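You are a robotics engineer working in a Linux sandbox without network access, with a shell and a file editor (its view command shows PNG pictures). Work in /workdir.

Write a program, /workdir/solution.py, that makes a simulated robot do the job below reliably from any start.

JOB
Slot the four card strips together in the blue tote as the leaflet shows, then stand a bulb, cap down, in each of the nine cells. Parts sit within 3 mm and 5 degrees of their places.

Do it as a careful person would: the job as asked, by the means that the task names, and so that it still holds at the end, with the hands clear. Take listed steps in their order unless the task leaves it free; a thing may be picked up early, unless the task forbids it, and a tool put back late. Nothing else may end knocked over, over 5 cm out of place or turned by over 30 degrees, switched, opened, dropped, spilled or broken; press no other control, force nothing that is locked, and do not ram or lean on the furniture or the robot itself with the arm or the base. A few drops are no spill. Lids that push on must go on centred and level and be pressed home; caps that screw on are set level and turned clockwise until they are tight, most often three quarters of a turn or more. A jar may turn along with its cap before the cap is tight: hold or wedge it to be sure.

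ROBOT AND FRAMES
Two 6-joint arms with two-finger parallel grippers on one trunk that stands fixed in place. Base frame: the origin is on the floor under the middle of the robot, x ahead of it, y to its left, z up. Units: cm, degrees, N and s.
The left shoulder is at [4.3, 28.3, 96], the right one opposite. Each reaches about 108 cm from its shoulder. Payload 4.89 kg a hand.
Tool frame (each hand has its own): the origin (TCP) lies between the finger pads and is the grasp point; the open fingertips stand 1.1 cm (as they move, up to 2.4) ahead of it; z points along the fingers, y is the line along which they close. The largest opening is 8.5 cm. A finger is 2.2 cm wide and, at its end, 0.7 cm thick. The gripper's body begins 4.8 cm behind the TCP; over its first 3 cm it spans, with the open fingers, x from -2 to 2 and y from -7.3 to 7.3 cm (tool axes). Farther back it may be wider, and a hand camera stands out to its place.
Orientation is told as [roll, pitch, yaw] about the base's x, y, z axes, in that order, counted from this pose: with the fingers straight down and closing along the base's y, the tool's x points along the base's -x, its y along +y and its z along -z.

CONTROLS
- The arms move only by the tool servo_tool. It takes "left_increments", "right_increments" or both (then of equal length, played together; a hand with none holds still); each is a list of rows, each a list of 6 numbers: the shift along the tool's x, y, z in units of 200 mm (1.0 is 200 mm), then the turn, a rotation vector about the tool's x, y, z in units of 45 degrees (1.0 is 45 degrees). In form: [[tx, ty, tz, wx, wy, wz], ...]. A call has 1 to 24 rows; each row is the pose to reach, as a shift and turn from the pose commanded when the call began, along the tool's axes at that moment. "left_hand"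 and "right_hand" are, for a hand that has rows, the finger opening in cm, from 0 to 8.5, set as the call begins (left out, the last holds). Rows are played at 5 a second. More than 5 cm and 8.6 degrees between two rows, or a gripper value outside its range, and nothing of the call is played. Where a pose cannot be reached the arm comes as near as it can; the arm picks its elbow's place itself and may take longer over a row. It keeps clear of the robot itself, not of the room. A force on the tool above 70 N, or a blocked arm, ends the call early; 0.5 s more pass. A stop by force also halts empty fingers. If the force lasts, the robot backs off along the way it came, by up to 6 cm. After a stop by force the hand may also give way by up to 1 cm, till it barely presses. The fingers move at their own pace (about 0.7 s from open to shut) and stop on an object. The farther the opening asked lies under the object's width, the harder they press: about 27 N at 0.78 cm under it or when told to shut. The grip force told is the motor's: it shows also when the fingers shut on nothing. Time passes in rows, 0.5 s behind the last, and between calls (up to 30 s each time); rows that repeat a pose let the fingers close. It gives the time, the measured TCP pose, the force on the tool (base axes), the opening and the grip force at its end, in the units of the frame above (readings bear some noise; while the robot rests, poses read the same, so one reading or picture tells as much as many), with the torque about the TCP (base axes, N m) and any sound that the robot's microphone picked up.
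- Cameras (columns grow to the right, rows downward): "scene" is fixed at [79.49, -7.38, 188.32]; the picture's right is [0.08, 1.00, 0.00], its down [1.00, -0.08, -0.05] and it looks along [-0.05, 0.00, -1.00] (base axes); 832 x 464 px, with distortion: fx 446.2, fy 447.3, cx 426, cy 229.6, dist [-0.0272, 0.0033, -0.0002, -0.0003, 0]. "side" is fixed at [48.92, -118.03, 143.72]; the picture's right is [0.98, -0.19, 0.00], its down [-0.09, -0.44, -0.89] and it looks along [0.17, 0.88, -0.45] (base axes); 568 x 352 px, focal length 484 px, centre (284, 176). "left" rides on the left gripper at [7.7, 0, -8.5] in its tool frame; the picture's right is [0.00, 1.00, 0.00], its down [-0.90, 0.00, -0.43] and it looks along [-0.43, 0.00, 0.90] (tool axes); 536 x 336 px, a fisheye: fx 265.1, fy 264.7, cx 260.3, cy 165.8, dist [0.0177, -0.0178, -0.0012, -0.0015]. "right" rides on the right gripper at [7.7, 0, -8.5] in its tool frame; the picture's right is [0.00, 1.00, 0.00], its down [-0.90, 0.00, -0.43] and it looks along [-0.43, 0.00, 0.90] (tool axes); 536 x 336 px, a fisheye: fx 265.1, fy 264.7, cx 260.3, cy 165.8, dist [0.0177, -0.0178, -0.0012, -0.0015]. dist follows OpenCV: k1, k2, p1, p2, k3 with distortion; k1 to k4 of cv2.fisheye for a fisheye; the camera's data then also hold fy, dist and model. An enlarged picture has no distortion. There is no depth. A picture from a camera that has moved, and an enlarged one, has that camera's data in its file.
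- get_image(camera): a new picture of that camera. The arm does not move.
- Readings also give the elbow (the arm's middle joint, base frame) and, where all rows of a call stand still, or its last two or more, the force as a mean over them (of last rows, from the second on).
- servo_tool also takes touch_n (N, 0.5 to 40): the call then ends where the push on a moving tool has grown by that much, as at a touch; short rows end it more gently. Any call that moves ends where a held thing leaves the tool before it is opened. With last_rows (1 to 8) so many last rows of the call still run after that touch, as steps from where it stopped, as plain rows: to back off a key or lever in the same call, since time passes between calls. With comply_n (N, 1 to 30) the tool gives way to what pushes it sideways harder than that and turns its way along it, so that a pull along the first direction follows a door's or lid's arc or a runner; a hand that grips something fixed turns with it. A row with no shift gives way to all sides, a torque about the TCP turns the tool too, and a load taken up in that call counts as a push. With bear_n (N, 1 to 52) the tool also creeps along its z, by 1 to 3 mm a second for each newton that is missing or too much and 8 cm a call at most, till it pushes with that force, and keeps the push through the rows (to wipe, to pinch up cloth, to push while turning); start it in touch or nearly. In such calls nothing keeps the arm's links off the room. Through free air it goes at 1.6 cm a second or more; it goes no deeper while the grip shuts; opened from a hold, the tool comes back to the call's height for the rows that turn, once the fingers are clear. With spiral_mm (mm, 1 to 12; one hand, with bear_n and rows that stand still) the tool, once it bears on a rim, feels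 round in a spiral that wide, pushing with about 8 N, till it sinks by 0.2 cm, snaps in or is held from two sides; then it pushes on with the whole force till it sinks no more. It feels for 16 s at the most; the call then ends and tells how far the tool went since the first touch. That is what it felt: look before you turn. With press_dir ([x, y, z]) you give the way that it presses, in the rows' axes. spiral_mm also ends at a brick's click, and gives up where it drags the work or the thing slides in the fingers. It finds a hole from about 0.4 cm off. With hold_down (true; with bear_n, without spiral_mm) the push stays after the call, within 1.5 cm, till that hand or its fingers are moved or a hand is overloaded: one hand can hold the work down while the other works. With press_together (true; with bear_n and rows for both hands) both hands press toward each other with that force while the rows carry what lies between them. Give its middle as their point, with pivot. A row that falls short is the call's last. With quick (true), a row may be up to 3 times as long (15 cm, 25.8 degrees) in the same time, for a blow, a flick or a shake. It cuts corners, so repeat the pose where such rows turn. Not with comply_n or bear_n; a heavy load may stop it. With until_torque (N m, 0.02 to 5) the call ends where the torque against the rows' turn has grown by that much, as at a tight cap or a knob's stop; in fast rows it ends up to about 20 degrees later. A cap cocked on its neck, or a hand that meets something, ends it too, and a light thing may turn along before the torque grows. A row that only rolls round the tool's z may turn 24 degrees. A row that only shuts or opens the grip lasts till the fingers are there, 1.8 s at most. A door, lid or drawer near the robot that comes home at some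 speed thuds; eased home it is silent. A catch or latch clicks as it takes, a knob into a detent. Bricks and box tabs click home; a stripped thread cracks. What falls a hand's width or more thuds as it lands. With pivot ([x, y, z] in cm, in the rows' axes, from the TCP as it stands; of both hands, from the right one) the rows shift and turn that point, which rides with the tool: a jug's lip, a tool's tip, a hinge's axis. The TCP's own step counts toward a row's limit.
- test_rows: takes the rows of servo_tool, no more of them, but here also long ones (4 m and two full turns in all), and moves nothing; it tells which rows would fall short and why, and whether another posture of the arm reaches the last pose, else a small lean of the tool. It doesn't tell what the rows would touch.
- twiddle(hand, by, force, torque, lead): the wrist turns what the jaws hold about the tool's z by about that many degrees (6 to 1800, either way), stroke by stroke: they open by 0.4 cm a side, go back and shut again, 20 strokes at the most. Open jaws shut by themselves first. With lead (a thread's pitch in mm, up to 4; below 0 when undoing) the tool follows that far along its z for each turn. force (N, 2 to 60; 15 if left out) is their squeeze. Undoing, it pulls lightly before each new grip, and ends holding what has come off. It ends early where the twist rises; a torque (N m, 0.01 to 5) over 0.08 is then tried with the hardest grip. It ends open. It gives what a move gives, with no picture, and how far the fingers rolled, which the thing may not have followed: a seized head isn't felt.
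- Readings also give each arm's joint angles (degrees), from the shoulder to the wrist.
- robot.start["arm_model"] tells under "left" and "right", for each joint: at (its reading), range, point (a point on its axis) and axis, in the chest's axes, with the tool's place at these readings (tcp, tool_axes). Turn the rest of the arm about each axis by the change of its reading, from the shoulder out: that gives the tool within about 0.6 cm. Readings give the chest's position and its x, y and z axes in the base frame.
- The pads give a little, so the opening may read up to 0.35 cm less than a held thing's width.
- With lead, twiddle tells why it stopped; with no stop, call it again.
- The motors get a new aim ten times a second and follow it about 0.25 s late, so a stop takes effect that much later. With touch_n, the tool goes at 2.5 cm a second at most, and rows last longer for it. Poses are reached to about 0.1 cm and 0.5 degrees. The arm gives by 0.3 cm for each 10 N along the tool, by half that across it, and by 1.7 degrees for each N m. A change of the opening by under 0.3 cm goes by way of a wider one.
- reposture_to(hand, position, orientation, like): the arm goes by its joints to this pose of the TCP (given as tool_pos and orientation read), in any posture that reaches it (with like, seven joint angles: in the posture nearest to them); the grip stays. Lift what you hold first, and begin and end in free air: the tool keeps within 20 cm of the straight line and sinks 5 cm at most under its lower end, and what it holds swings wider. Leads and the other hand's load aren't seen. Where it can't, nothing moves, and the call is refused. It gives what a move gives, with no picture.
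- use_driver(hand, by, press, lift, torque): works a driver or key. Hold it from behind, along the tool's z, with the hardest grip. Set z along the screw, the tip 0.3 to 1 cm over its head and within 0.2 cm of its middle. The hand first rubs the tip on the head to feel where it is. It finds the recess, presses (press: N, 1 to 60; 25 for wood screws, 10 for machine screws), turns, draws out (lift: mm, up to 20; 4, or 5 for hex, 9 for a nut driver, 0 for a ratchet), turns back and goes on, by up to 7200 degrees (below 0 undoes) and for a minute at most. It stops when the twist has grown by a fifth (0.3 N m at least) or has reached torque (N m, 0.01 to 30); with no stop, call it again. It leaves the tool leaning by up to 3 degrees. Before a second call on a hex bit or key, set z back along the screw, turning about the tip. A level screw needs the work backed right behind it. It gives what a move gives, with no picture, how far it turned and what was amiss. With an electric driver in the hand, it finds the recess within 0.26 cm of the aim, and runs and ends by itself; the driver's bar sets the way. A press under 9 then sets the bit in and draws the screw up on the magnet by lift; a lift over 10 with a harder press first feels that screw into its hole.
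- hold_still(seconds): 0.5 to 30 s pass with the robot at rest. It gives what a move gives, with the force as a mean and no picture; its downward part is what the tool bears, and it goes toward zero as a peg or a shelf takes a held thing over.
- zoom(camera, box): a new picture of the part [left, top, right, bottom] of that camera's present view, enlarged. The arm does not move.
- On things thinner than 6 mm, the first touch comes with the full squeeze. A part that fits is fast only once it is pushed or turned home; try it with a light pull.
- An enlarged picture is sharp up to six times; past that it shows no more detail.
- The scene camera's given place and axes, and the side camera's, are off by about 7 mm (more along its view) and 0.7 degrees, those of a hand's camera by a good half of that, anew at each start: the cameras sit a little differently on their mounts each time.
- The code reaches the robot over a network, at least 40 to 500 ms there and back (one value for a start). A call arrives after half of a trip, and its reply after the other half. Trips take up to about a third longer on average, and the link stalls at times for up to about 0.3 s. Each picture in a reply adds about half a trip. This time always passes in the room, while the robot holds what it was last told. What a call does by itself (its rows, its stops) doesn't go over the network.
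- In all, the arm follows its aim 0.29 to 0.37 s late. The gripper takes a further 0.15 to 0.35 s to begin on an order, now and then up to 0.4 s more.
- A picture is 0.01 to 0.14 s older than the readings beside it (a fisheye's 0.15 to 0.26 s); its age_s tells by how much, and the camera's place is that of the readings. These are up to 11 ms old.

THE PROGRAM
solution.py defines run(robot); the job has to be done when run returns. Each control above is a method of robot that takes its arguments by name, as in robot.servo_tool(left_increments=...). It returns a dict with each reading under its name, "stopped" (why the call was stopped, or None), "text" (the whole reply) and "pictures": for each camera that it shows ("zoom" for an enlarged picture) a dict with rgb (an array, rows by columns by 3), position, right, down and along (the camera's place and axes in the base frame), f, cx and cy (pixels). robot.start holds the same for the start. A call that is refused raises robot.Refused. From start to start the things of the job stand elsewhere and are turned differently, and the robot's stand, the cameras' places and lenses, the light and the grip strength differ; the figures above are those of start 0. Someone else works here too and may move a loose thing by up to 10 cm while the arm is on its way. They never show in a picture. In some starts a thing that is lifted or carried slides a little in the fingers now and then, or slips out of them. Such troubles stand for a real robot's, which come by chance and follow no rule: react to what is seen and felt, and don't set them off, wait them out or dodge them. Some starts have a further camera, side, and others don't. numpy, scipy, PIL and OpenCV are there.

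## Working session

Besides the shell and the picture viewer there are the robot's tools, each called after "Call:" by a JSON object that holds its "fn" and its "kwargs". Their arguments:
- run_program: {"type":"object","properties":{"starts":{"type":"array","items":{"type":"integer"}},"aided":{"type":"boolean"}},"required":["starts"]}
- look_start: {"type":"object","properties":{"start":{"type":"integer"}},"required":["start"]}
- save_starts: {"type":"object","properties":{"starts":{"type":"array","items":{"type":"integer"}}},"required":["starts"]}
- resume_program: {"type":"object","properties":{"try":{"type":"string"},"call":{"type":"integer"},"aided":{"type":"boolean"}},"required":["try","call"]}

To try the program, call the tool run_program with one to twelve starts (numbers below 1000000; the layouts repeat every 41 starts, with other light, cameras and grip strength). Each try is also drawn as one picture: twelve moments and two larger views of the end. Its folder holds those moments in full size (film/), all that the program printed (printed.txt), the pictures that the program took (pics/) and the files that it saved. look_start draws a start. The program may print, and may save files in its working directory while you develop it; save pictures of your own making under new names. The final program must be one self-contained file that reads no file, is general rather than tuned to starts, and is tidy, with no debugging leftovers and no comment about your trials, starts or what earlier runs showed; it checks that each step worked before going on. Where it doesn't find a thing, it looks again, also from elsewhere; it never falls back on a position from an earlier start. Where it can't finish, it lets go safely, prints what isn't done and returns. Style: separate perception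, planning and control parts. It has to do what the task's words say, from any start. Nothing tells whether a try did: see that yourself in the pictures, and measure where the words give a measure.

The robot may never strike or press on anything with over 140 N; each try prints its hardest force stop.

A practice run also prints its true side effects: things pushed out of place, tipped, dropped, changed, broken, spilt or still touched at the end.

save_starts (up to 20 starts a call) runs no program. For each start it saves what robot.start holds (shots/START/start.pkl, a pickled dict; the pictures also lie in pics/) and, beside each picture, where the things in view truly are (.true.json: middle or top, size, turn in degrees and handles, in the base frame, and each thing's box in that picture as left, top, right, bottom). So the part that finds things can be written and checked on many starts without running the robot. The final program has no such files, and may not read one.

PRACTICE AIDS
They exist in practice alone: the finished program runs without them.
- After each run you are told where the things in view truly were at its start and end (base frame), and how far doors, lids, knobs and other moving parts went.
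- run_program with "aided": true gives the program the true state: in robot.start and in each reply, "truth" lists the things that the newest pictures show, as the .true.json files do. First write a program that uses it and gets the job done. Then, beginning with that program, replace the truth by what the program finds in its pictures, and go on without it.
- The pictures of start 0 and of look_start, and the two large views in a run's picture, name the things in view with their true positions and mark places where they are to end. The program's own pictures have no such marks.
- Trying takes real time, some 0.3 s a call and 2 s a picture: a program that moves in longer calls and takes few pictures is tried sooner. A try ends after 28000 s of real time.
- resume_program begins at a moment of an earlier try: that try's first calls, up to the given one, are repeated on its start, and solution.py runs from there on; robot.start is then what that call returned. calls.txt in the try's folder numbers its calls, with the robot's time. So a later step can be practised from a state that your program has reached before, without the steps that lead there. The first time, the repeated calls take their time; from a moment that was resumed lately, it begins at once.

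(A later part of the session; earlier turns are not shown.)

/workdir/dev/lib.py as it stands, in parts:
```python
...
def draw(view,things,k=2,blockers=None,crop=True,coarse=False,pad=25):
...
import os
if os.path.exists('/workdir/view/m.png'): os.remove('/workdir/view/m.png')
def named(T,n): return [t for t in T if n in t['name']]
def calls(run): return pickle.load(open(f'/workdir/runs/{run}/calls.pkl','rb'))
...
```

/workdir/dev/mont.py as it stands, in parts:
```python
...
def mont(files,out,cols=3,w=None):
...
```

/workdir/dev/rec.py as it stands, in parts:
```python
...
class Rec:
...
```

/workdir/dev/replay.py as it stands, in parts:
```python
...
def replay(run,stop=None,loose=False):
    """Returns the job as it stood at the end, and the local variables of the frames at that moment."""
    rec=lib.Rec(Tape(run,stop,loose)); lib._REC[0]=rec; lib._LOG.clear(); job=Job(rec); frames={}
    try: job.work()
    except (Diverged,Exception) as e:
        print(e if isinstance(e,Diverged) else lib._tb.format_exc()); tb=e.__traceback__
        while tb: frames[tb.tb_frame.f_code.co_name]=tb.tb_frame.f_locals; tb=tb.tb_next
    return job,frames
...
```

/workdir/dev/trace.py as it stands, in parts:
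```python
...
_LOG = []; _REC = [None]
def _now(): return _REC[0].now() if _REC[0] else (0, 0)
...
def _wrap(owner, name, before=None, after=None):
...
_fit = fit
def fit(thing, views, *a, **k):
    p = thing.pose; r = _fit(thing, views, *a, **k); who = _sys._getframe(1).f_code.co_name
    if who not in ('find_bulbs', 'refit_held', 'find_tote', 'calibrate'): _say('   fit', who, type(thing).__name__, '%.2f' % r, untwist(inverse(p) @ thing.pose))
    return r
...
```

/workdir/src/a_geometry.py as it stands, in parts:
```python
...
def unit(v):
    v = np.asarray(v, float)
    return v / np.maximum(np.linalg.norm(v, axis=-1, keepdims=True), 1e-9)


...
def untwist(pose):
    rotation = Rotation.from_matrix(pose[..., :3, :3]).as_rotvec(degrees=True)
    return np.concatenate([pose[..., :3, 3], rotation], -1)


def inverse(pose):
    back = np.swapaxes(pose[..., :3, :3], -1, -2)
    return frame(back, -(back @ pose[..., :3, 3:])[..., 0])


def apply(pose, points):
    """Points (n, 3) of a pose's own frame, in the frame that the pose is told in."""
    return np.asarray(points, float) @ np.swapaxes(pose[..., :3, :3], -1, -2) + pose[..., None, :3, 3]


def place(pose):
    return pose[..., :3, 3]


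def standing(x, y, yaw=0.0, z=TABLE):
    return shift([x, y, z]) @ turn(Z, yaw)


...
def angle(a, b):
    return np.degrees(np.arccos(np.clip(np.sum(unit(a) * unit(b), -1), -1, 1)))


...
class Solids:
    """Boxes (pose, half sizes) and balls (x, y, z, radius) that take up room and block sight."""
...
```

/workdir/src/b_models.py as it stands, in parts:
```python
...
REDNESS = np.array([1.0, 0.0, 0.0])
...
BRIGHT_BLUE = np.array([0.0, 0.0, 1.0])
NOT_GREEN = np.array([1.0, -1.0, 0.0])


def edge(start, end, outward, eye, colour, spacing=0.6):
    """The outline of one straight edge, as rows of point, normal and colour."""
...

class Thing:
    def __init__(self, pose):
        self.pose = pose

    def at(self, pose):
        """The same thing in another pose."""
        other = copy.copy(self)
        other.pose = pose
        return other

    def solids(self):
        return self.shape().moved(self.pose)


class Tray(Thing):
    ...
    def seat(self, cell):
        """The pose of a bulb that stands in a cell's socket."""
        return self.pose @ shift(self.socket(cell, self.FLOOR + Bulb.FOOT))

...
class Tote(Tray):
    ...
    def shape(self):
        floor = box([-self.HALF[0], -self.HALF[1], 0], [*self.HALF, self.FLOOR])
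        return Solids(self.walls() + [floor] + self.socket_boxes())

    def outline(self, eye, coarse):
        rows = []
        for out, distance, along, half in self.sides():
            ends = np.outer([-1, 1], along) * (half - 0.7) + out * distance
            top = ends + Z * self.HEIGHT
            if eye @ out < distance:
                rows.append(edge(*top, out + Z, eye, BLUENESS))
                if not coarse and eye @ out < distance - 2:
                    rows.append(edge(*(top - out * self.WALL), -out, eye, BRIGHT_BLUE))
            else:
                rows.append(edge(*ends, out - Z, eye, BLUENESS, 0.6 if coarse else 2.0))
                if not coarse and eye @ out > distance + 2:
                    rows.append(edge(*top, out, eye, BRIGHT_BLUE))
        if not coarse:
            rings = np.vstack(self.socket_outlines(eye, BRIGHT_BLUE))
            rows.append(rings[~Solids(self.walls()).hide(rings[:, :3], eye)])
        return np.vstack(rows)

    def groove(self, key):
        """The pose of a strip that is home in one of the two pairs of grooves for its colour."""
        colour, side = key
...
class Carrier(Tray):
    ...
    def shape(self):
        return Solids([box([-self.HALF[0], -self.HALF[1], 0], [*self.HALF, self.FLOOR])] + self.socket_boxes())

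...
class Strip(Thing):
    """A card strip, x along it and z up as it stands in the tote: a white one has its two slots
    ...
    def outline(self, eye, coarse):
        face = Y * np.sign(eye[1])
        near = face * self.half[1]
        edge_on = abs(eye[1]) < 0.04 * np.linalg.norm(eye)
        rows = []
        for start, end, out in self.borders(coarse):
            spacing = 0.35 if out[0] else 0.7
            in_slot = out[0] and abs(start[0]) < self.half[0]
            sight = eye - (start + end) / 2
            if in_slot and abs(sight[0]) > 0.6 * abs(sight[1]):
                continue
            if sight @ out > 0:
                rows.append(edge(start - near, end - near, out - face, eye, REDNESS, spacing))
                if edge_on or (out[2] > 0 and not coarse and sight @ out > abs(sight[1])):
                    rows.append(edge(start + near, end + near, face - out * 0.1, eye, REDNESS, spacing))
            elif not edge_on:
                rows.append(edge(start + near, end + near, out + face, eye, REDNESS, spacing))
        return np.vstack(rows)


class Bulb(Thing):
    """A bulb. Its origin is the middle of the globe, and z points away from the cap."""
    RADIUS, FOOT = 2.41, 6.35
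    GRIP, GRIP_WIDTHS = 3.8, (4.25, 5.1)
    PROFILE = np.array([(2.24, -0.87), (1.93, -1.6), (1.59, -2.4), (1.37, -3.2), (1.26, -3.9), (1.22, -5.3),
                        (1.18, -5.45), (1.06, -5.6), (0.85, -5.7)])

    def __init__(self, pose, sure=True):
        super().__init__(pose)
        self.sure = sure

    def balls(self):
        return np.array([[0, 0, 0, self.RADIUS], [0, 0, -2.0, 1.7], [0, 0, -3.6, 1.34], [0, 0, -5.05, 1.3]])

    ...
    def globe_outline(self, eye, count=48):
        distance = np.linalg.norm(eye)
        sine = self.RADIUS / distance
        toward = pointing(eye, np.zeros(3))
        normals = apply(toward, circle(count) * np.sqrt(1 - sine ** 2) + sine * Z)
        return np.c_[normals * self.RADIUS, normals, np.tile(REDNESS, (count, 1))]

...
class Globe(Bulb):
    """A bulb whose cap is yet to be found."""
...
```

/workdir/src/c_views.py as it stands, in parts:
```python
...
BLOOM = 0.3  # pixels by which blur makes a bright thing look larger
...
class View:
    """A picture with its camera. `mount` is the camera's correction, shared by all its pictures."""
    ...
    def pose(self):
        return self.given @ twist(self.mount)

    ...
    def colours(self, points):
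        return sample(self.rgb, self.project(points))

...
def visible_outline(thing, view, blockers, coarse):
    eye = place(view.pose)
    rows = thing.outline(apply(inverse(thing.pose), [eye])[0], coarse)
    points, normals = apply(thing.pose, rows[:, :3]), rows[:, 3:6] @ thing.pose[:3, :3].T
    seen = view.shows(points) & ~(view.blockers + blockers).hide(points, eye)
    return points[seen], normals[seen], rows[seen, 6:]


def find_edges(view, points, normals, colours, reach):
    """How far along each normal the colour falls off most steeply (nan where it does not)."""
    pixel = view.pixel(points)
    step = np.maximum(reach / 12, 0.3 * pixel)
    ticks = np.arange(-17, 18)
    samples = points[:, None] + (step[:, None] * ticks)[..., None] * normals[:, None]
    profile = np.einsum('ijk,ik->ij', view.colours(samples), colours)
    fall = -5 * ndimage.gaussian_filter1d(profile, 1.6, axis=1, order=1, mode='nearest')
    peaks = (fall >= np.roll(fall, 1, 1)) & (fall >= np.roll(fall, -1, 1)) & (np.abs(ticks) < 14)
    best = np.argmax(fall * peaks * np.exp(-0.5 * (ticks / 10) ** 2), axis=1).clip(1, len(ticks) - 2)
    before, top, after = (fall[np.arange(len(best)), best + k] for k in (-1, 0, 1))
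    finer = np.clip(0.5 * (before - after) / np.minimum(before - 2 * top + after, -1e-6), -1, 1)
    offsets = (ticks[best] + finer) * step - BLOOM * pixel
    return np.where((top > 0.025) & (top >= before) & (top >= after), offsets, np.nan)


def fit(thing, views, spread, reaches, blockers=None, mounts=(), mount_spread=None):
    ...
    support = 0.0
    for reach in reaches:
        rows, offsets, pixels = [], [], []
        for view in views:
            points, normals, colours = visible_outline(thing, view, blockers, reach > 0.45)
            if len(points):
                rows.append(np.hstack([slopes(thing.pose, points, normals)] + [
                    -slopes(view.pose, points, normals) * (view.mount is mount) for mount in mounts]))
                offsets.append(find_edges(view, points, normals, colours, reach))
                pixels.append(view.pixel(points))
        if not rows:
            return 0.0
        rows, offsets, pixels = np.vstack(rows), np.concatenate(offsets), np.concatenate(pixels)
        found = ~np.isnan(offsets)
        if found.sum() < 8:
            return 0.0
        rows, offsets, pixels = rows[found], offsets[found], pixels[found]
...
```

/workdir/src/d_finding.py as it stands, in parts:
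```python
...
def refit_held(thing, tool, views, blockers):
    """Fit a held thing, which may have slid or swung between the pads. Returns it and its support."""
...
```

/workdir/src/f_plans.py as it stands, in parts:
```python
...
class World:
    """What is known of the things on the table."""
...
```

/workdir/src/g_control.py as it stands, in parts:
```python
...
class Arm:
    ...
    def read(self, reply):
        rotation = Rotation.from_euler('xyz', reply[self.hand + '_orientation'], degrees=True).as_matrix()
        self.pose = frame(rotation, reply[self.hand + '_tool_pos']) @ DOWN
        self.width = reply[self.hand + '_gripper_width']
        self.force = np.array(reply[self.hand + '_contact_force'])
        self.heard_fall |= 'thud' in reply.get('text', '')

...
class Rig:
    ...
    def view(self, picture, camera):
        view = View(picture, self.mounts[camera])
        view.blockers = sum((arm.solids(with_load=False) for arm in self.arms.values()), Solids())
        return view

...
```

View /workdir/runs/010_start0/film.png

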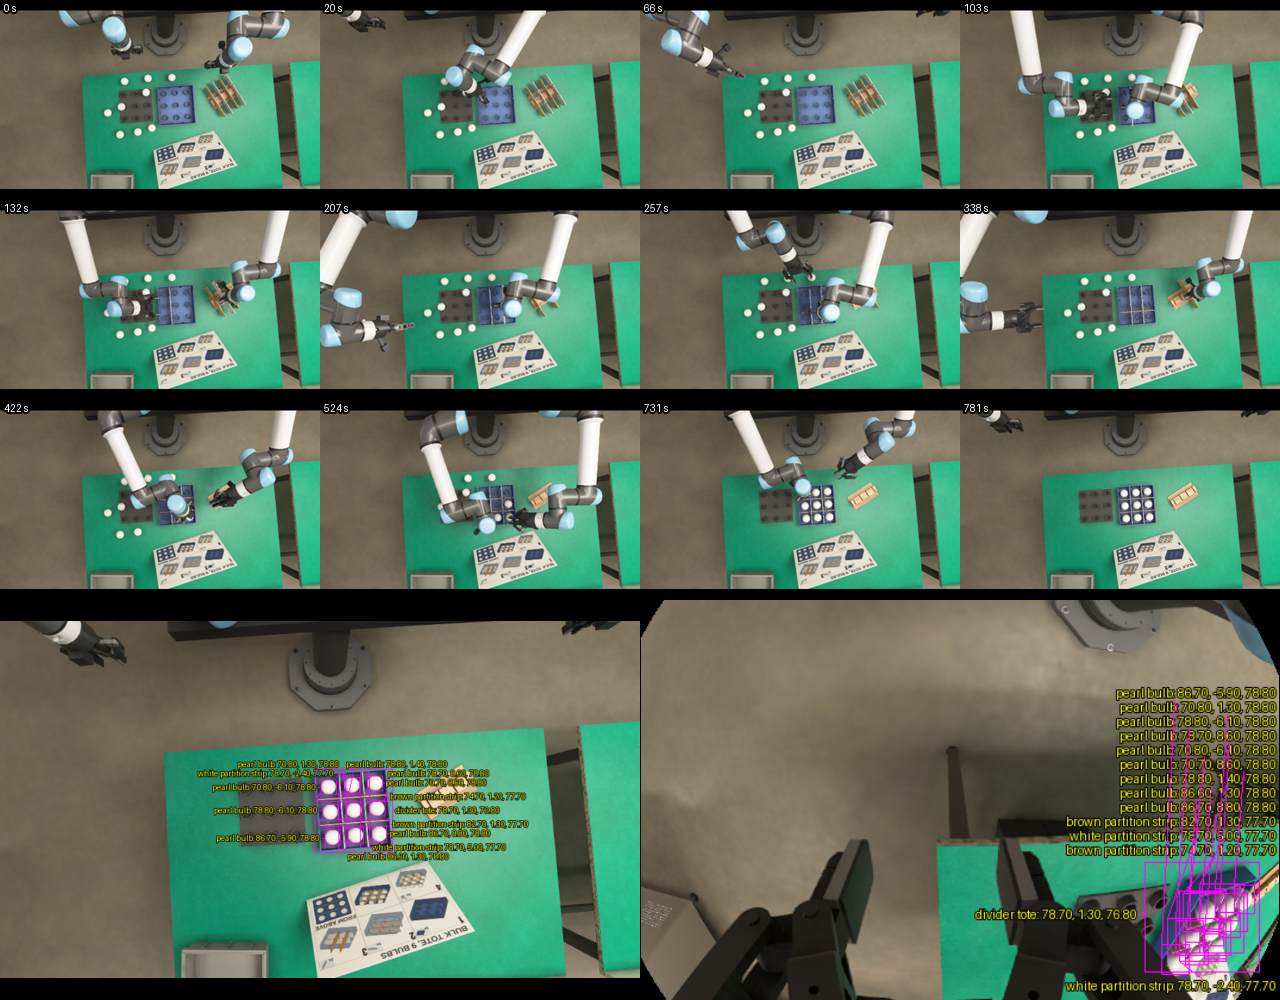

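```bash
cd /workdir && grep -E "follow right t|check Tote \(.?[01]|SETB" runs/010_start0/log.txt | cut -c1-110 | head -40; cat > dev/final.py <<'EOF'
"""End state against the tote, from the last truth of an aided try."""
from lib import *
def final(run):
    log=calls(run); T={}
    last=[r['truth'] for n,k,r,_ in log if r.get('truth') and len(named(r['truth'],'pearl'))>=9 and named(r['truth'],'tote')][-1]
    t=named(last,'tote')[0]; tote=Tote(standing(*t['centre'][:2],t['yaw'])); out=[]
    for b in named(last,'pearl'):
        d=min((np.array(b['centre'])-place(tote.seat(c))+1.97*Z for c in Tote.CELLS),key=np.linalg.norm); out.append(f"{np.linalg.norm(d):.2f}/{b['tilt']}")
    print(run,' '.join(out))
for r in sys.argv[1:]: final(r)
EOF
cd dev && python3 final.py 010_start0 && cat > t_held.py <<'EOF'
from replay import *
import lib
got=[]; f=lib.refit_held
def g(thing,tool,views,blockers):
    r=f(thing,tool,views,blockers); got.append((lib._now()[0],r,views,blockers)); return r
lib.refit_held=g
want=list(map(int,sys.argv[2:])); replay(sys.argv[1],max(want))
ims=[draw(v,[r[0]],3,b,pad=12) for i,r,views,b in got if i in want for v in views]
mont(ims,2,'/workdir/view/m.png') if 0 else None
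pickle.dump(ims,open('/tmp/ims.pkl','wb')); print([i.shape for i in ims])
EOF
cat mont.py; python3 t_held.py 010_start0 59 62
```

```text
 66  149.4 SETBACK in put_strip the strip stuck on its way down
119  277.1 SETBACK in step no brown strip can be taken
171  394.8   check Tote (1, 1) off [ 0.14  0.02  0.09  0.23  1.03 -0.27] tray moved [ 0.05 -0.02 -0.  ]
174  402.3    follow right touched left [-0.13 -0.01 -2.27] F [ 0.3 -0.5  0.5]
178  406.2   check Tote (1, 1) off [ 0.07 -0.05  0.04  0.26  0.03  0.25] tray moved [-0.    0.02 -0.  ]
181  415.5    follow right touched left [ 0.01  0.   -0.51] F [0.1 0.  0.5]
196  441.8   check Tote (1, 0) off [-0.19  0.21 -0.06 -0.23  0.55  0.08] tray moved [-0.   -0.02 -0.  ]
199  451.2    follow right touched left [ 0.01  0.06 -0.51] F [0.8 0.5 0.6]
215  482.4   check Tote (0, 1) off [0.02 0.14 0.07 0.34 1.01 0.01] tray moved [ 0.06  0.04 -0.  ]
218  491.9    follow right touched left [-0.02  0.01 -0.53] F [0.7 0.4 0.3]
234  518.9   check Tote (1, -1) off [ 0.03  0.   -0.12 -0.67  1.1  -0.16] tray moved [-0.09  0.   -0.  ]
237  527.7    follow right touched left [ 0.01 -0.04 -0.49] F [ 0.3 -0.1  0.7]
253  558.7   check Tote (0, 0) off [-0.15 -0.13 -0.04 -0.34  1.25  0.42] tray moved [ 0.04  0.03 -0.  ]
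256  567.2    follow right touched left [-0.02  0.03 -0.57] F [0.5 0.1 0.5]
272  596.5   check Tote (-1, 1) off [-0.13  0.    0.04  0.31  1.06  0.32] tray moved [ 0.05  0.05 -0.  ]
275  604.2    follow right touched left [ 0.05  0.07 -2.3 ] F [ 0.1 -0.1  0.5]
281  618.4   check Tote (-1, 1) off [-0.11 -0.13  0.04 -2.02  0.48 -0.06] tray moved [ 0.02 -0.02 -0.  ]
284  627.1    follow right touched left [-0.05 -0.07 -0.48] F [1.  0.3 0.8]
299  649.3   check Tote (0, -1) off [-0.11 -0.12  0.09 -0.04 -0.14 -0.01] tray moved [-0.06 -0.03 -0.  ]
302  658.1    follow right touched left [ 0.05  0.05 -0.52] F [0.8 0.5 0.6]
318  686.2   check Tote (-1, 0) off [ 0.01 -0.08  0.02 -0.15  0.02 -0.28] tray moved [ 0.04  0.04 -0.  ]
321  694.8    follow right touched left [ 0.01 -0.06 -0.51] F [ 0.1 -0.2  0.5]
336  721.0   check Tote (-1, -1) off [ 0.14  0.01  0.53 -0.23  1.69  0.  ] tray moved [-0.06  0.05 -0.  ]
339  731.0    follow right touched left [-0.08  0.03 -0.54] F [-0.5  0.6  0.4]
010_start0 0.10/0 0.10/0 0.14/0 0.10/0 0.10/0 0.10/0 0.10/0 0.10/0 0.20/0
import cv2,sys,numpy as np
def mont(files,out,cols=3,w=None):
    ims=[cv2.imread(f) if isinstance(f,str) else f for f in files]
    if w is None: w=ims[0].shape[1]
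    ims=[cv2.resize(i,(w,int(i.shape[0]*w/i.shape[1])),interpolation=cv2.INTER_CUBIC if w>i.shape[1] else cv2.INTER_AREA) for i in ims]
    for i,f in zip(ims,files):
        if isinstance(f,str): cv2.putText(i,f.split('/')[-1][:-4],(3,12),0,0.4,(0,255,255),1)
    rows=[]
    for k in range(0,len(ims),cols):
        r=ims[k:k+cols]; h=max(i.shape[0] for i in r)
        r=[np.pad(i,((0,h-i.shape[0]),(0,0),(0,0))) for i in r]+[np.zeros((h,w,3),np.uint8)]*(cols-len(r))
        rows.append(np.hstack(r))
    cv2.imwrite(out,np.vstack(rows))
if __name__=='__main__':
    mont(sys.argv[4:],sys.argv[1],int(sys.argv[2]),int(sys.argv[3]))
end at 63
[(1005, 108, 3), (301, 734, 3), (1008, 108, 3), (304, 732, 3)]
```

```bash
cd /workdir/dev && cat >> lib.py <<'EOF'
def show(ims,cols=2,w=700):
    ims=[np.rot90(i).copy() if i.shape[0]>1.6*i.shape[1] else i for i in ims]; mont(ims,'/workdir/view/m.png',cols,w)
EOF
sed -i 's/^mont(ims.*$/show(ims)/; /^pickle.dump/d' t_held.py && python3 t_held.py 010_start0 59 62 107
```

```text
Setback: the strip stuck on its way down.
end at 108
```

View /workdir/view/m.png

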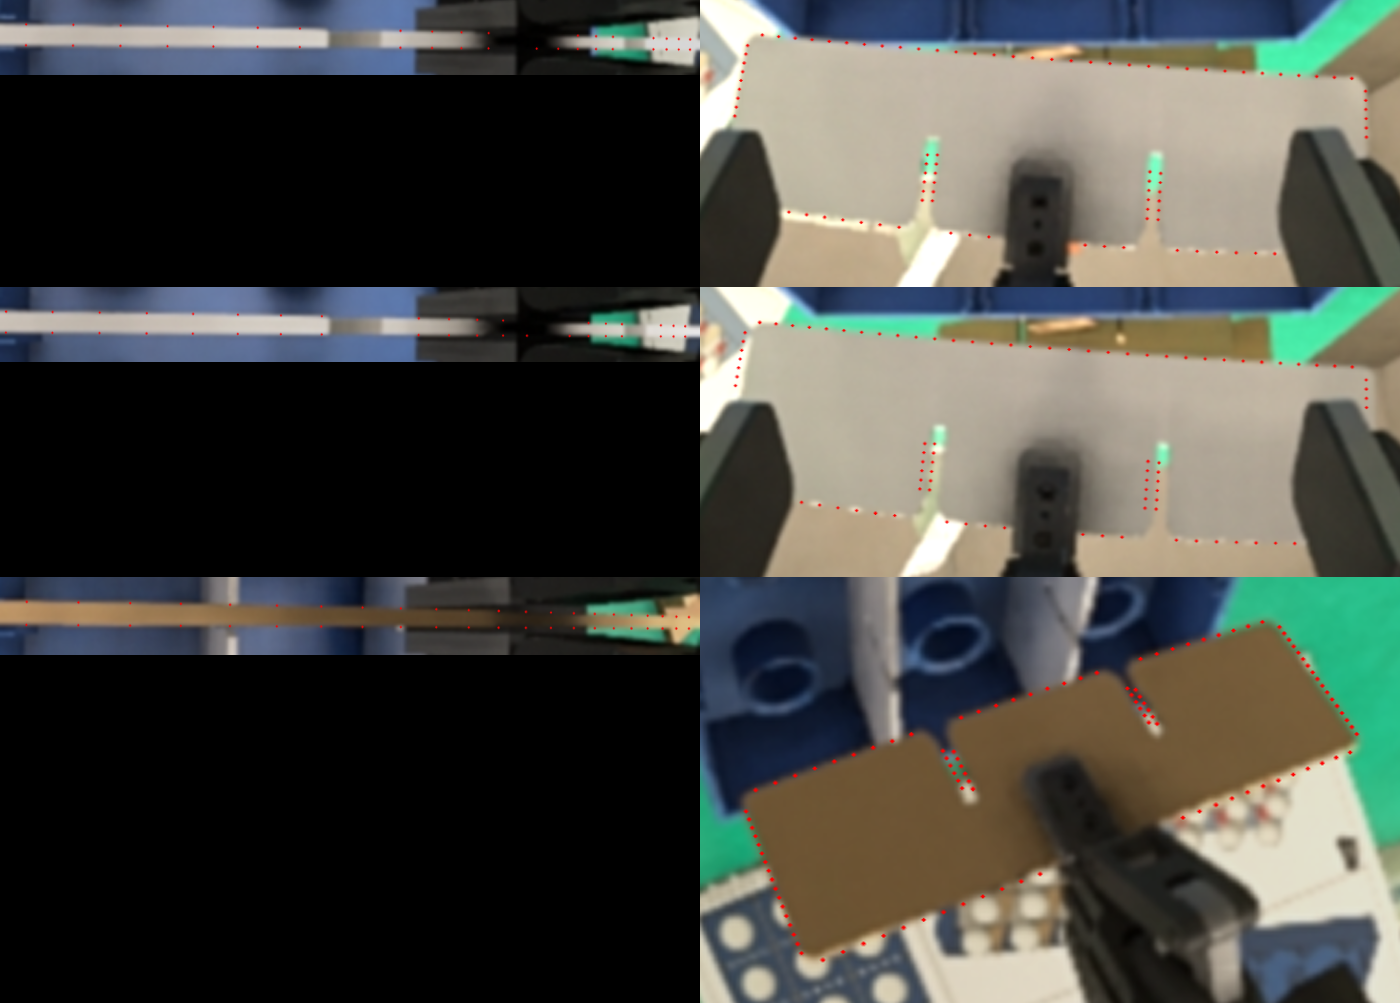

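```bash
cd /workdir/dev && sed -i 's/ims=\[draw(v,\[r\[0\]\],3,b,pad=12)/ims=[draw(v,[r[0]],6,b,pad=12)/; s/^show(ims)/show(ims,int(os.environ.get("C",2)),int(os.environ.get("W",700)))/' t_held.py && C=4 W=380 python3 t_held.py 010_start0 171 215 253 299
```

```text
Setback: the strip stuck on its way down.
Setback: no brown strip can be taken.
end at 300
```

View /workdir/view/m.png

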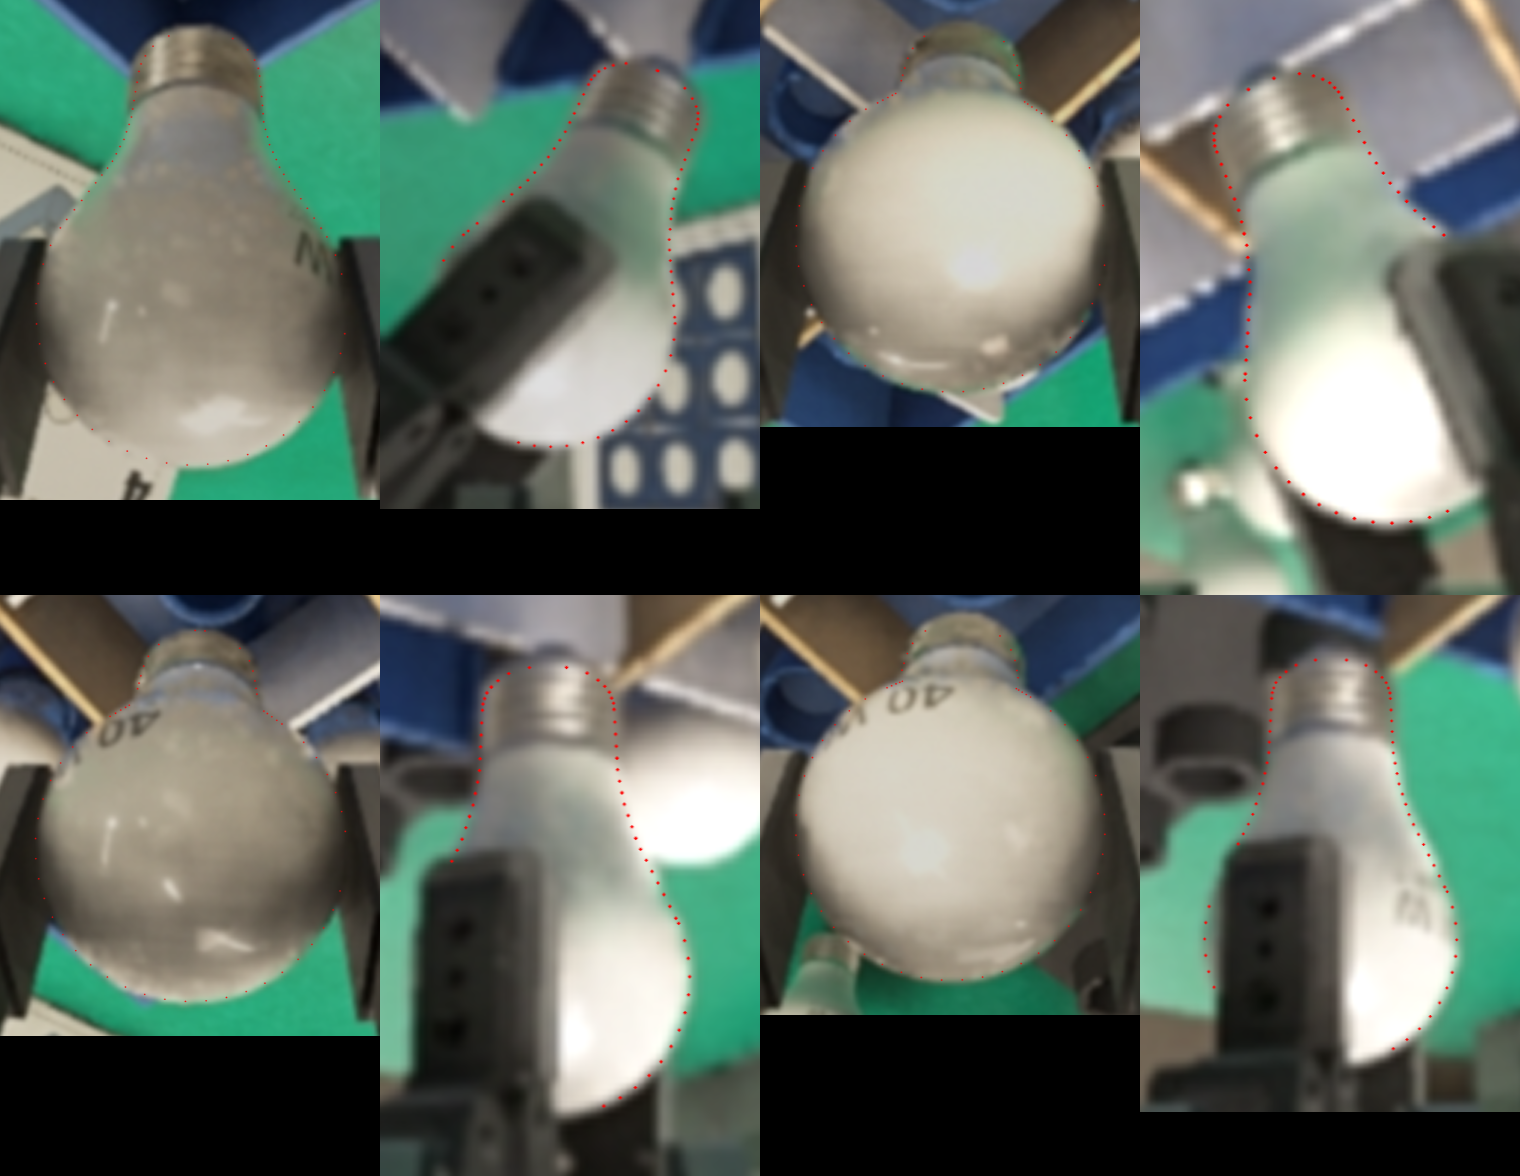

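```bash
cd /workdir && cat >> dev/trace.py <<'EOF'
_CASES = []; _STATES = []
def _plain(t): return None if t is None else (type(t).__name__, getattr(t, 'colour', None), t.pose.copy())
def _views(vs): return [(v.i, v.cam, v.mount.copy(), v.blockers.boxes, v.blockers.balls) for v in vs]
def _tagview(r, s, picture, camera): r.i, r.cam = _now()[0], camera
_wrap(Rig, 'view', after=_tagview)
_wrap(_G, 'refit_held', before=lambda t, tool, vs, b: _CASES.append(('held', _now()[0], _plain(t), tool, _views(vs), (b.boxes, b.balls))))
_wrap(_G, 'still_there', before=lambda t, vs, b: _CASES.append(('there', _now()[0], _plain(t), None, _views(vs), (b.boxes, b.balls))))
def _snap(job):
    w = job.world
    return dict(i=_now()[0], things={k: _plain(getattr(w, k)) for k in ('tote', 'carrier', 'holder', 'leaflet')}, strips=[_plain(t) for t in w.strips], bulbs=[_plain(t) for t in w.bulbs],
                grooves=set(w.grooves), cells=set(w.cells), spots=w.spots, surveyed=w.surveyed, mounts={k: m.copy() for k, m in job.rig.mounts.items()},
                arms={h: (a.aim, a.opening, _plain(a.load)) for h, a in job.rig.arms.items()})
class _Stop(Exception): pass
def _before_step(job):
    _STATES.append(_snap(job)); S = [l[11:] for l in _LOG if 'SETBACK' in l]
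    if len(S) > 2 and len(set(S[-3:])) == 1 and not any('PUT' in l for l in _LOG[[k for k, l in enumerate(_LOG) if 'SETBACK' in l][-3]:]): raise _Stop('same setback three times')
_wrap(Job, 'step', before=_before_step)
_save = Rec.save
def _save_all(s): _save(s); _pk.dump((_CASES, _STATES), open('cases.pkl', 'wb'))
Rec.save = _save_all
EOF
cat >> dev/lib.py <<'EOF'
def unplain(p):
    if p is None: return None
    return Strip(p[1],p[2].copy()) if p[0]=='Strip' else globals()[p[0]](p[2].copy())
def cases(run,kind):
    log=calls(run); C,_=pickle.load(open(f'/workdir/runs/{run}/cases.pkl','rb')); out=[]
    for k,i,t,tool,vs,b in C:
        if k!=kind: continue
        V=[]; T=[]
        for j,cam,m,bx,bl in vs:
            r=log[j][2]; v=View(r['pictures'].get('zoom') or r['pictures'][cam],m); v.blockers=Solids(bx,bl); v.i,v.cam=j,cam; V.append(v); T+=r.get('truth') or []
        out.append((i,unplain(t),tool,V,Solids(*b),T))
    return out
def states(run): return pickle.load(open(f'/workdir/runs/{run}/cases.pkl','rb'))[1]
def world_of(st):
    w=World()
    for k,p in st['things'].items(): setattr(w,k,unplain(p))
    w.strips=[unplain(p) for p in st['strips']]; w.bulbs=[unplain(p) for p in st['bulbs']]; w.grooves,w.cells,w.spots,w.surveyed=set(st['grooves']),set(st['cells']),st['spots'],st['surveyed']; return w
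EOF
cd dev && python3 - <<'EOF'
from replay import *
import lib
replay('010_start0'); pickle.dump((lib._CASES,lib._STATES),open('/workdir/runs/010_start0/cases.pkl','wb')); print(len(lib._CASES))
EOF
cd .. && python3 - <<'EOF'
def sub(path, old, new):
    s=open(path).read(); assert s.count(old)==1,(path,old,s.count(old)); open(path,'w').write(s.replace(old,new))
open('dev/ed.py','w').write('''def sub(path, old, new):
    path='/workdir/src/'+[f for f in __import__('os').listdir('/workdir/src') if f.startswith(path)][0]
    s=open(path).read(); assert s.count(old)==1,(path,old,s.count(old)); open(path,'w').write(s.replace(old,new))
def cut(path, first, last, new):
    """Replace from the start of `first` up to (not including) `last`."""
    path='/workdir/src/'+[f for f in __import__('os').listdir('/workdir/src') if f.startswith(path)][0]
    s=open(path).read(); assert s.count(first)==1,(path,first,s.count(first)); a=s.index(first); b=s.index(last,a+1) if last else len(s); open(path,'w').write(s[:a]+new+s[b:])
''')
import sys; sys.path.insert(0,'dev')
from ed import *
sub('b_',"NOT_GREEN = np.array([1.0, -1.0, 0.0])\n","NOT_GREEN = np.array([1.0, -1.0, 0.0])\nOWN_COLOUR = np.zeros(3)  # in place of a mix: the colour changes from the thing's own to any other\n")
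cut('b_',"            if sight @ out > 0:\n","        return np.vstack(rows)\n\n\nclass Bulb","""            colour = REDNESS if edge_on or (out[2] > 0 and unit(sight)[2] > 0.2) else OWN_COLOUR
            if sight @ out > 0:
                rows.append(edge(start - near, end - near, out - face, eye, colour, spacing))
                if edge_on or (out[2] > 0 and not coarse and sight @ out > abs(sight[1])):
                    rows.append(edge(start + near, end + near, face - out * 0.1, eye, colour, spacing))
            elif not edge_on:
                rows.append(edge(start + near, end + near, out + face, eye, colour, spacing))
""")
cut('c_',"def find_edges(","def fit(",'''def find_edges(view, points, normals, colours, reach, any_step):
    """How far along each normal the colour falls off most steeply (nan where it does not).

    With `any_step`, a change of colour the other way counts too, though less."""
    pixel = view.pixel(points)
    step = np.maximum(reach / 12, 0.3 * pixel)
    ticks, rows = np.arange(-17, 18), np.arange(len(points))
    seen = view.colours(points[:, None] + (step[:, None] * ticks)[..., None] * normals[:, None])
    departure = np.linalg.norm(seen - seen[:, :3].mean(1, keepdims=True), axis=2)
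    profile = np.where(colours.any(1)[:, None], np.einsum('ijk,ik->ij', seen, colours), -departure)
    fall, change = (-5 * ndimage.gaussian_filter1d(values, 1.6, axis=1, order=1, mode='nearest') for values in (profile, seen))
    weight = np.exp(-0.5 * (ticks / 10) ** 2)
    if any_step:
        weight = weight * np.where(fall > 0, 1.0, 0.6)
        fall = np.linalg.norm(change - 0.6 * change.mean(2, keepdims=True), axis=2)
    peaks = (fall >= np.roll(fall, 1, 1)) & (fall >= np.roll(fall, -1, 1)) & (np.abs(ticks) < 14)
    best = np.argmax(fall * peaks * weight, axis=1).clip(1, len(ticks) - 2)
    before, top, after = (fall[rows, best + k] for k in (-1, 0, 1))
    finer = np.clip(0.5 * (before - after) / np.minimum(before - 2 * top + after, -1e-6), -1, 1)
    bloom = BLOOM * pixel * np.clip(change[rows, best].mean(1) / np.maximum(top, 1e-6) * 2, -1, 1)
    return np.where((top > 0.025) & (top >= before) & (top >= after), (ticks[best] + finer) * step - bloom, np.nan)


''')
sub('c_',"find_edges(view, points, normals, colours, reach))","find_edges(view, points, normals, colours, reach, thing.SHADED and reach <= 0.15))")
sub('b_',"class Thing:\n","class Thing:\n    SHADED = False  # whether parts of it may look darker than what lies behind them\n\n")
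sub('b_',"    GRIP, GRIP_WIDTHS = 3.8, (4.25, 5.1)\n","    GRIP, GRIP_WIDTHS = 3.8, (4.25, 5.1)\n    SHADED = True\n")
EOF
cd dev && cat > t_held.py <<'EOF'
from lib import *
def true_err(t,T):
    if isinstance(t,Strip): c=place(t.pose); T=named(T,t.colour)
    else: c=place(t.pose)-1.97*t.pose[:3,2]; T=named(T,'pearl')
    if not T: return ''
    b=min(T,key=lambda b:np.linalg.norm(c-b['centre'])); return f"err {(c-b['centre'])@t.pose[:3,:3]} tilt {angle(t.pose[:3,2],Z):.1f}/{b['tilt']}"
if __name__=='__main__':
  want=list(map(int,sys.argv[2:])); ims=[]
  for i,t,tool,V,B,T in cases(sys.argv[1],'held'):
    if want and i not in want: continue
    r,sup=refit_held(t,tool,V,B); print(i,type(t).__name__,'%.2f'%sup,untwist(inverse(t.pose)@r.pose),true_err(r,T))
    if want: ims+=[draw(v,[r],int(os.environ.get('K',4)),B,pad=12) for v in V]
  if want: show(ims,int(os.environ.get("C",2)),int(os.environ.get("W",700)))
EOF
python3 t_held.py 010_start0; cat > t_prof.py <<'EOF'
from lib import *
R={0:[],1:[]}
for run in sys.argv[1:]:
  seen=[]
  for i,t,tool,V,B,T in cases(run,'held'):
    if not isinstance(t,Bulb) or (seen and i-seen[-1]<12): continue
    seen.append(i); g=Globe(t.pose.copy()); g.globe_outline=lambda eye,g=g:(lambda r:r[r[:,2]>-0.8])(Bulb.globe_outline(g,eye)); fit(g,V,[.5,.2,.7,0,0,0],(.7,.4,.2,.1,.1),B); b=Bulb(g.pose)
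    for k,v in enumerate(V):
        p,n,c=visible_outline(b,v,B,False); o=find_edges(v,p,n,c,.15,True); q=apply(inverse(b.pose),p); R[k]+=list(np.c_[q[:,2],o])
edges=[3,1.5,0,-.87,-1.6,-2.4,-3.2,-3.9,-4.4,-4.9,-5.3,-5.45,-5.6,-5.8,-6.5]
for a,b in zip(edges,edges[1:]):
    s=f'{a:6}..{b:6}'
    for k in R:
        r=np.array(R[k]); r=r[(r[:,0]<=a)&(r[:,0]>b),1]; s+=f'   n {len(r):4} '+(str(np.nanpercentile(r,[25,50,75]).round(2)) if len(r) else '')
    print(s)
EOF
python3 t_prof.py 010_start0
```

```text
Setback: the strip stuck on its way down.
Setback: no brown strip can be taken.
41
40 Strip 0.92 [-0.05  0.01  0.03 -0.3  -0.19  0.07] err [-0.1   0.02  0.08] tilt 4.9/5
59 Strip 0.92 [ 0.01 -0.03 -0.57  0.17  0.01  0.41] err [-0.08  0.09  0.03] tilt 4.9/5
62 Strip 0.95 [ 0.04  0.    0.02 -0.06 -0.    0.01] err [-0.09  0.05  0.  ] tilt 4.9/5
84 Strip 0.94 [-0.4  -0.02  0.05 -0.2   8.98 -0.01] err [-0.04  0.06 -0.01] tilt 14.1/14
87 Strip 0.90 [-0.01 -0.01  0.01 -0.08  0.    0.01] err [-0.07  0.05  0.01] tilt 5.1/5
107 Strip 0.82 [ 1.06  0.04  0.08 -0.34  0.09  0.05] err [0.13 0.09 0.12] tilt 5.2/5
110 Strip 0.86 [-0.08  0.01 -0.   -0.05 -0.02  0.01] err [0.12 0.1  0.14] tilt 5.1/5
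150 Strip 0.86 [ 0.13 -0.01  0.02  0.08 -0.02  0.04] err [0.15 0.1  0.04] tilt 5.3/5
171 Bulb 0.86 [ 0.03 -0.04  0.06  0.41  0.98  0.  ] err [ 0.    0.07 -0.01] tilt 1.1/0
178 Bulb 0.84 [ 0.05  0.04  0.01  0.08 -0.05  0.  ] err [0.08 0.08 0.03] tilt 0.1/1
196 Bulb 0.97 [-0.17  0.08  0.09 -0.88  0.44  0.  ] err [-0.07 -0.11  0.03] tilt 0.8/1
215 Bulb 0.83 [-0.    0.12  0.06  0.91  1.09  0.  ] err [-0.11  0.09  0.04] tilt 1.4/0
234 Bulb 0.86 [ 0.04 -0.03  0.03 -0.85  1.33  0.  ] err [-0.03 -0.04 -0.04] tilt 1.4/1
253 Bulb 0.85 [-0.06  0.09  0.11 -0.69  1.66 -0.  ] err [0.05 0.1  0.05] tilt 1.4/0
272 Bulb 0.85 [-0.09  0.03  0.06  0.6  -0.   -0.  ] err [-0.06  0.13  0.01] tilt 0.8/1
281 Bulb 0.88 [-0.08 -0.15 -0.05 -1.89 -0.12  0.  ] err [-0.07 -0.07  0.02] tilt 2.2/1
299 Bulb 0.87 [-0.01 -0.05  0.06  0.23  0.49 -0.  ] err [-0.04 -0.09 -0.03] tilt 0.4/1
318 Bulb 0.85 [-0.01 -0.14  0.08 -0.14 -0.16 -0.  ] err [ 0.01 -0.06 -0.  ] tilt 0.2/1
336 Bulb 0.76 [ 0.1   0.19  0.54  0.23  1.02 -0.  ] err [0.06 0.1  0.02] tilt 1.1/1
     3..   1.5   n   95 [0.   0.01 0.02]   n   45 [-0.03 -0.01  0.01]
   1.5..     0   n  142 [-0.06 -0.02  0.  ]   n   59 [-0.03 -0.01  0.01]
     0.. -0.87   n  116 [-0.02 -0.    0.02]   n   35 [-0.03 -0.01  0.02]
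 -0.87..  -1.6   n   59 [0.   0.02 0.03]   n   35 [-0.01  0.04  0.06]
  -1.6..  -2.4   n   20 [-0.    0.02  0.03]   n   49 [-0.01  0.06  0.08]
  -2.4..  -3.2   n    6 [-0.04 -0.02 -0.01]   n   54 [-0.04 -0.01  0.04]
  -3.2..  -3.9   n    6 [-0.05 -0.02  0.  ]   n   54 [-0.04  0.01  0.05]
  -3.9..  -4.4   n    4 [-0.01  0.01  0.03]   n   36 [-0.04  0.03  0.06]
  -4.4..  -4.9   n   20 [-0.07 -0.03  0.04]   n   36 [0.03 0.06 0.08]
  -4.9..  -5.3   n   42 [-0.06  0.05  0.07]   n   47 [0.01 0.06 0.1 ]
  -5.3.. -5.45   n   26 [0.07 0.1  0.16]   n   43 [0.05 0.11 0.13]
 -5.45..  -5.6   n    2 [0.13 0.13 0.13]   n   36 [0.06 0.11 0.16]
  -5.6..  -5.8   n    0    n   40 [-0.02  0.06  0.13]
  -5.8..  -6.5   n    0    n    0 
```

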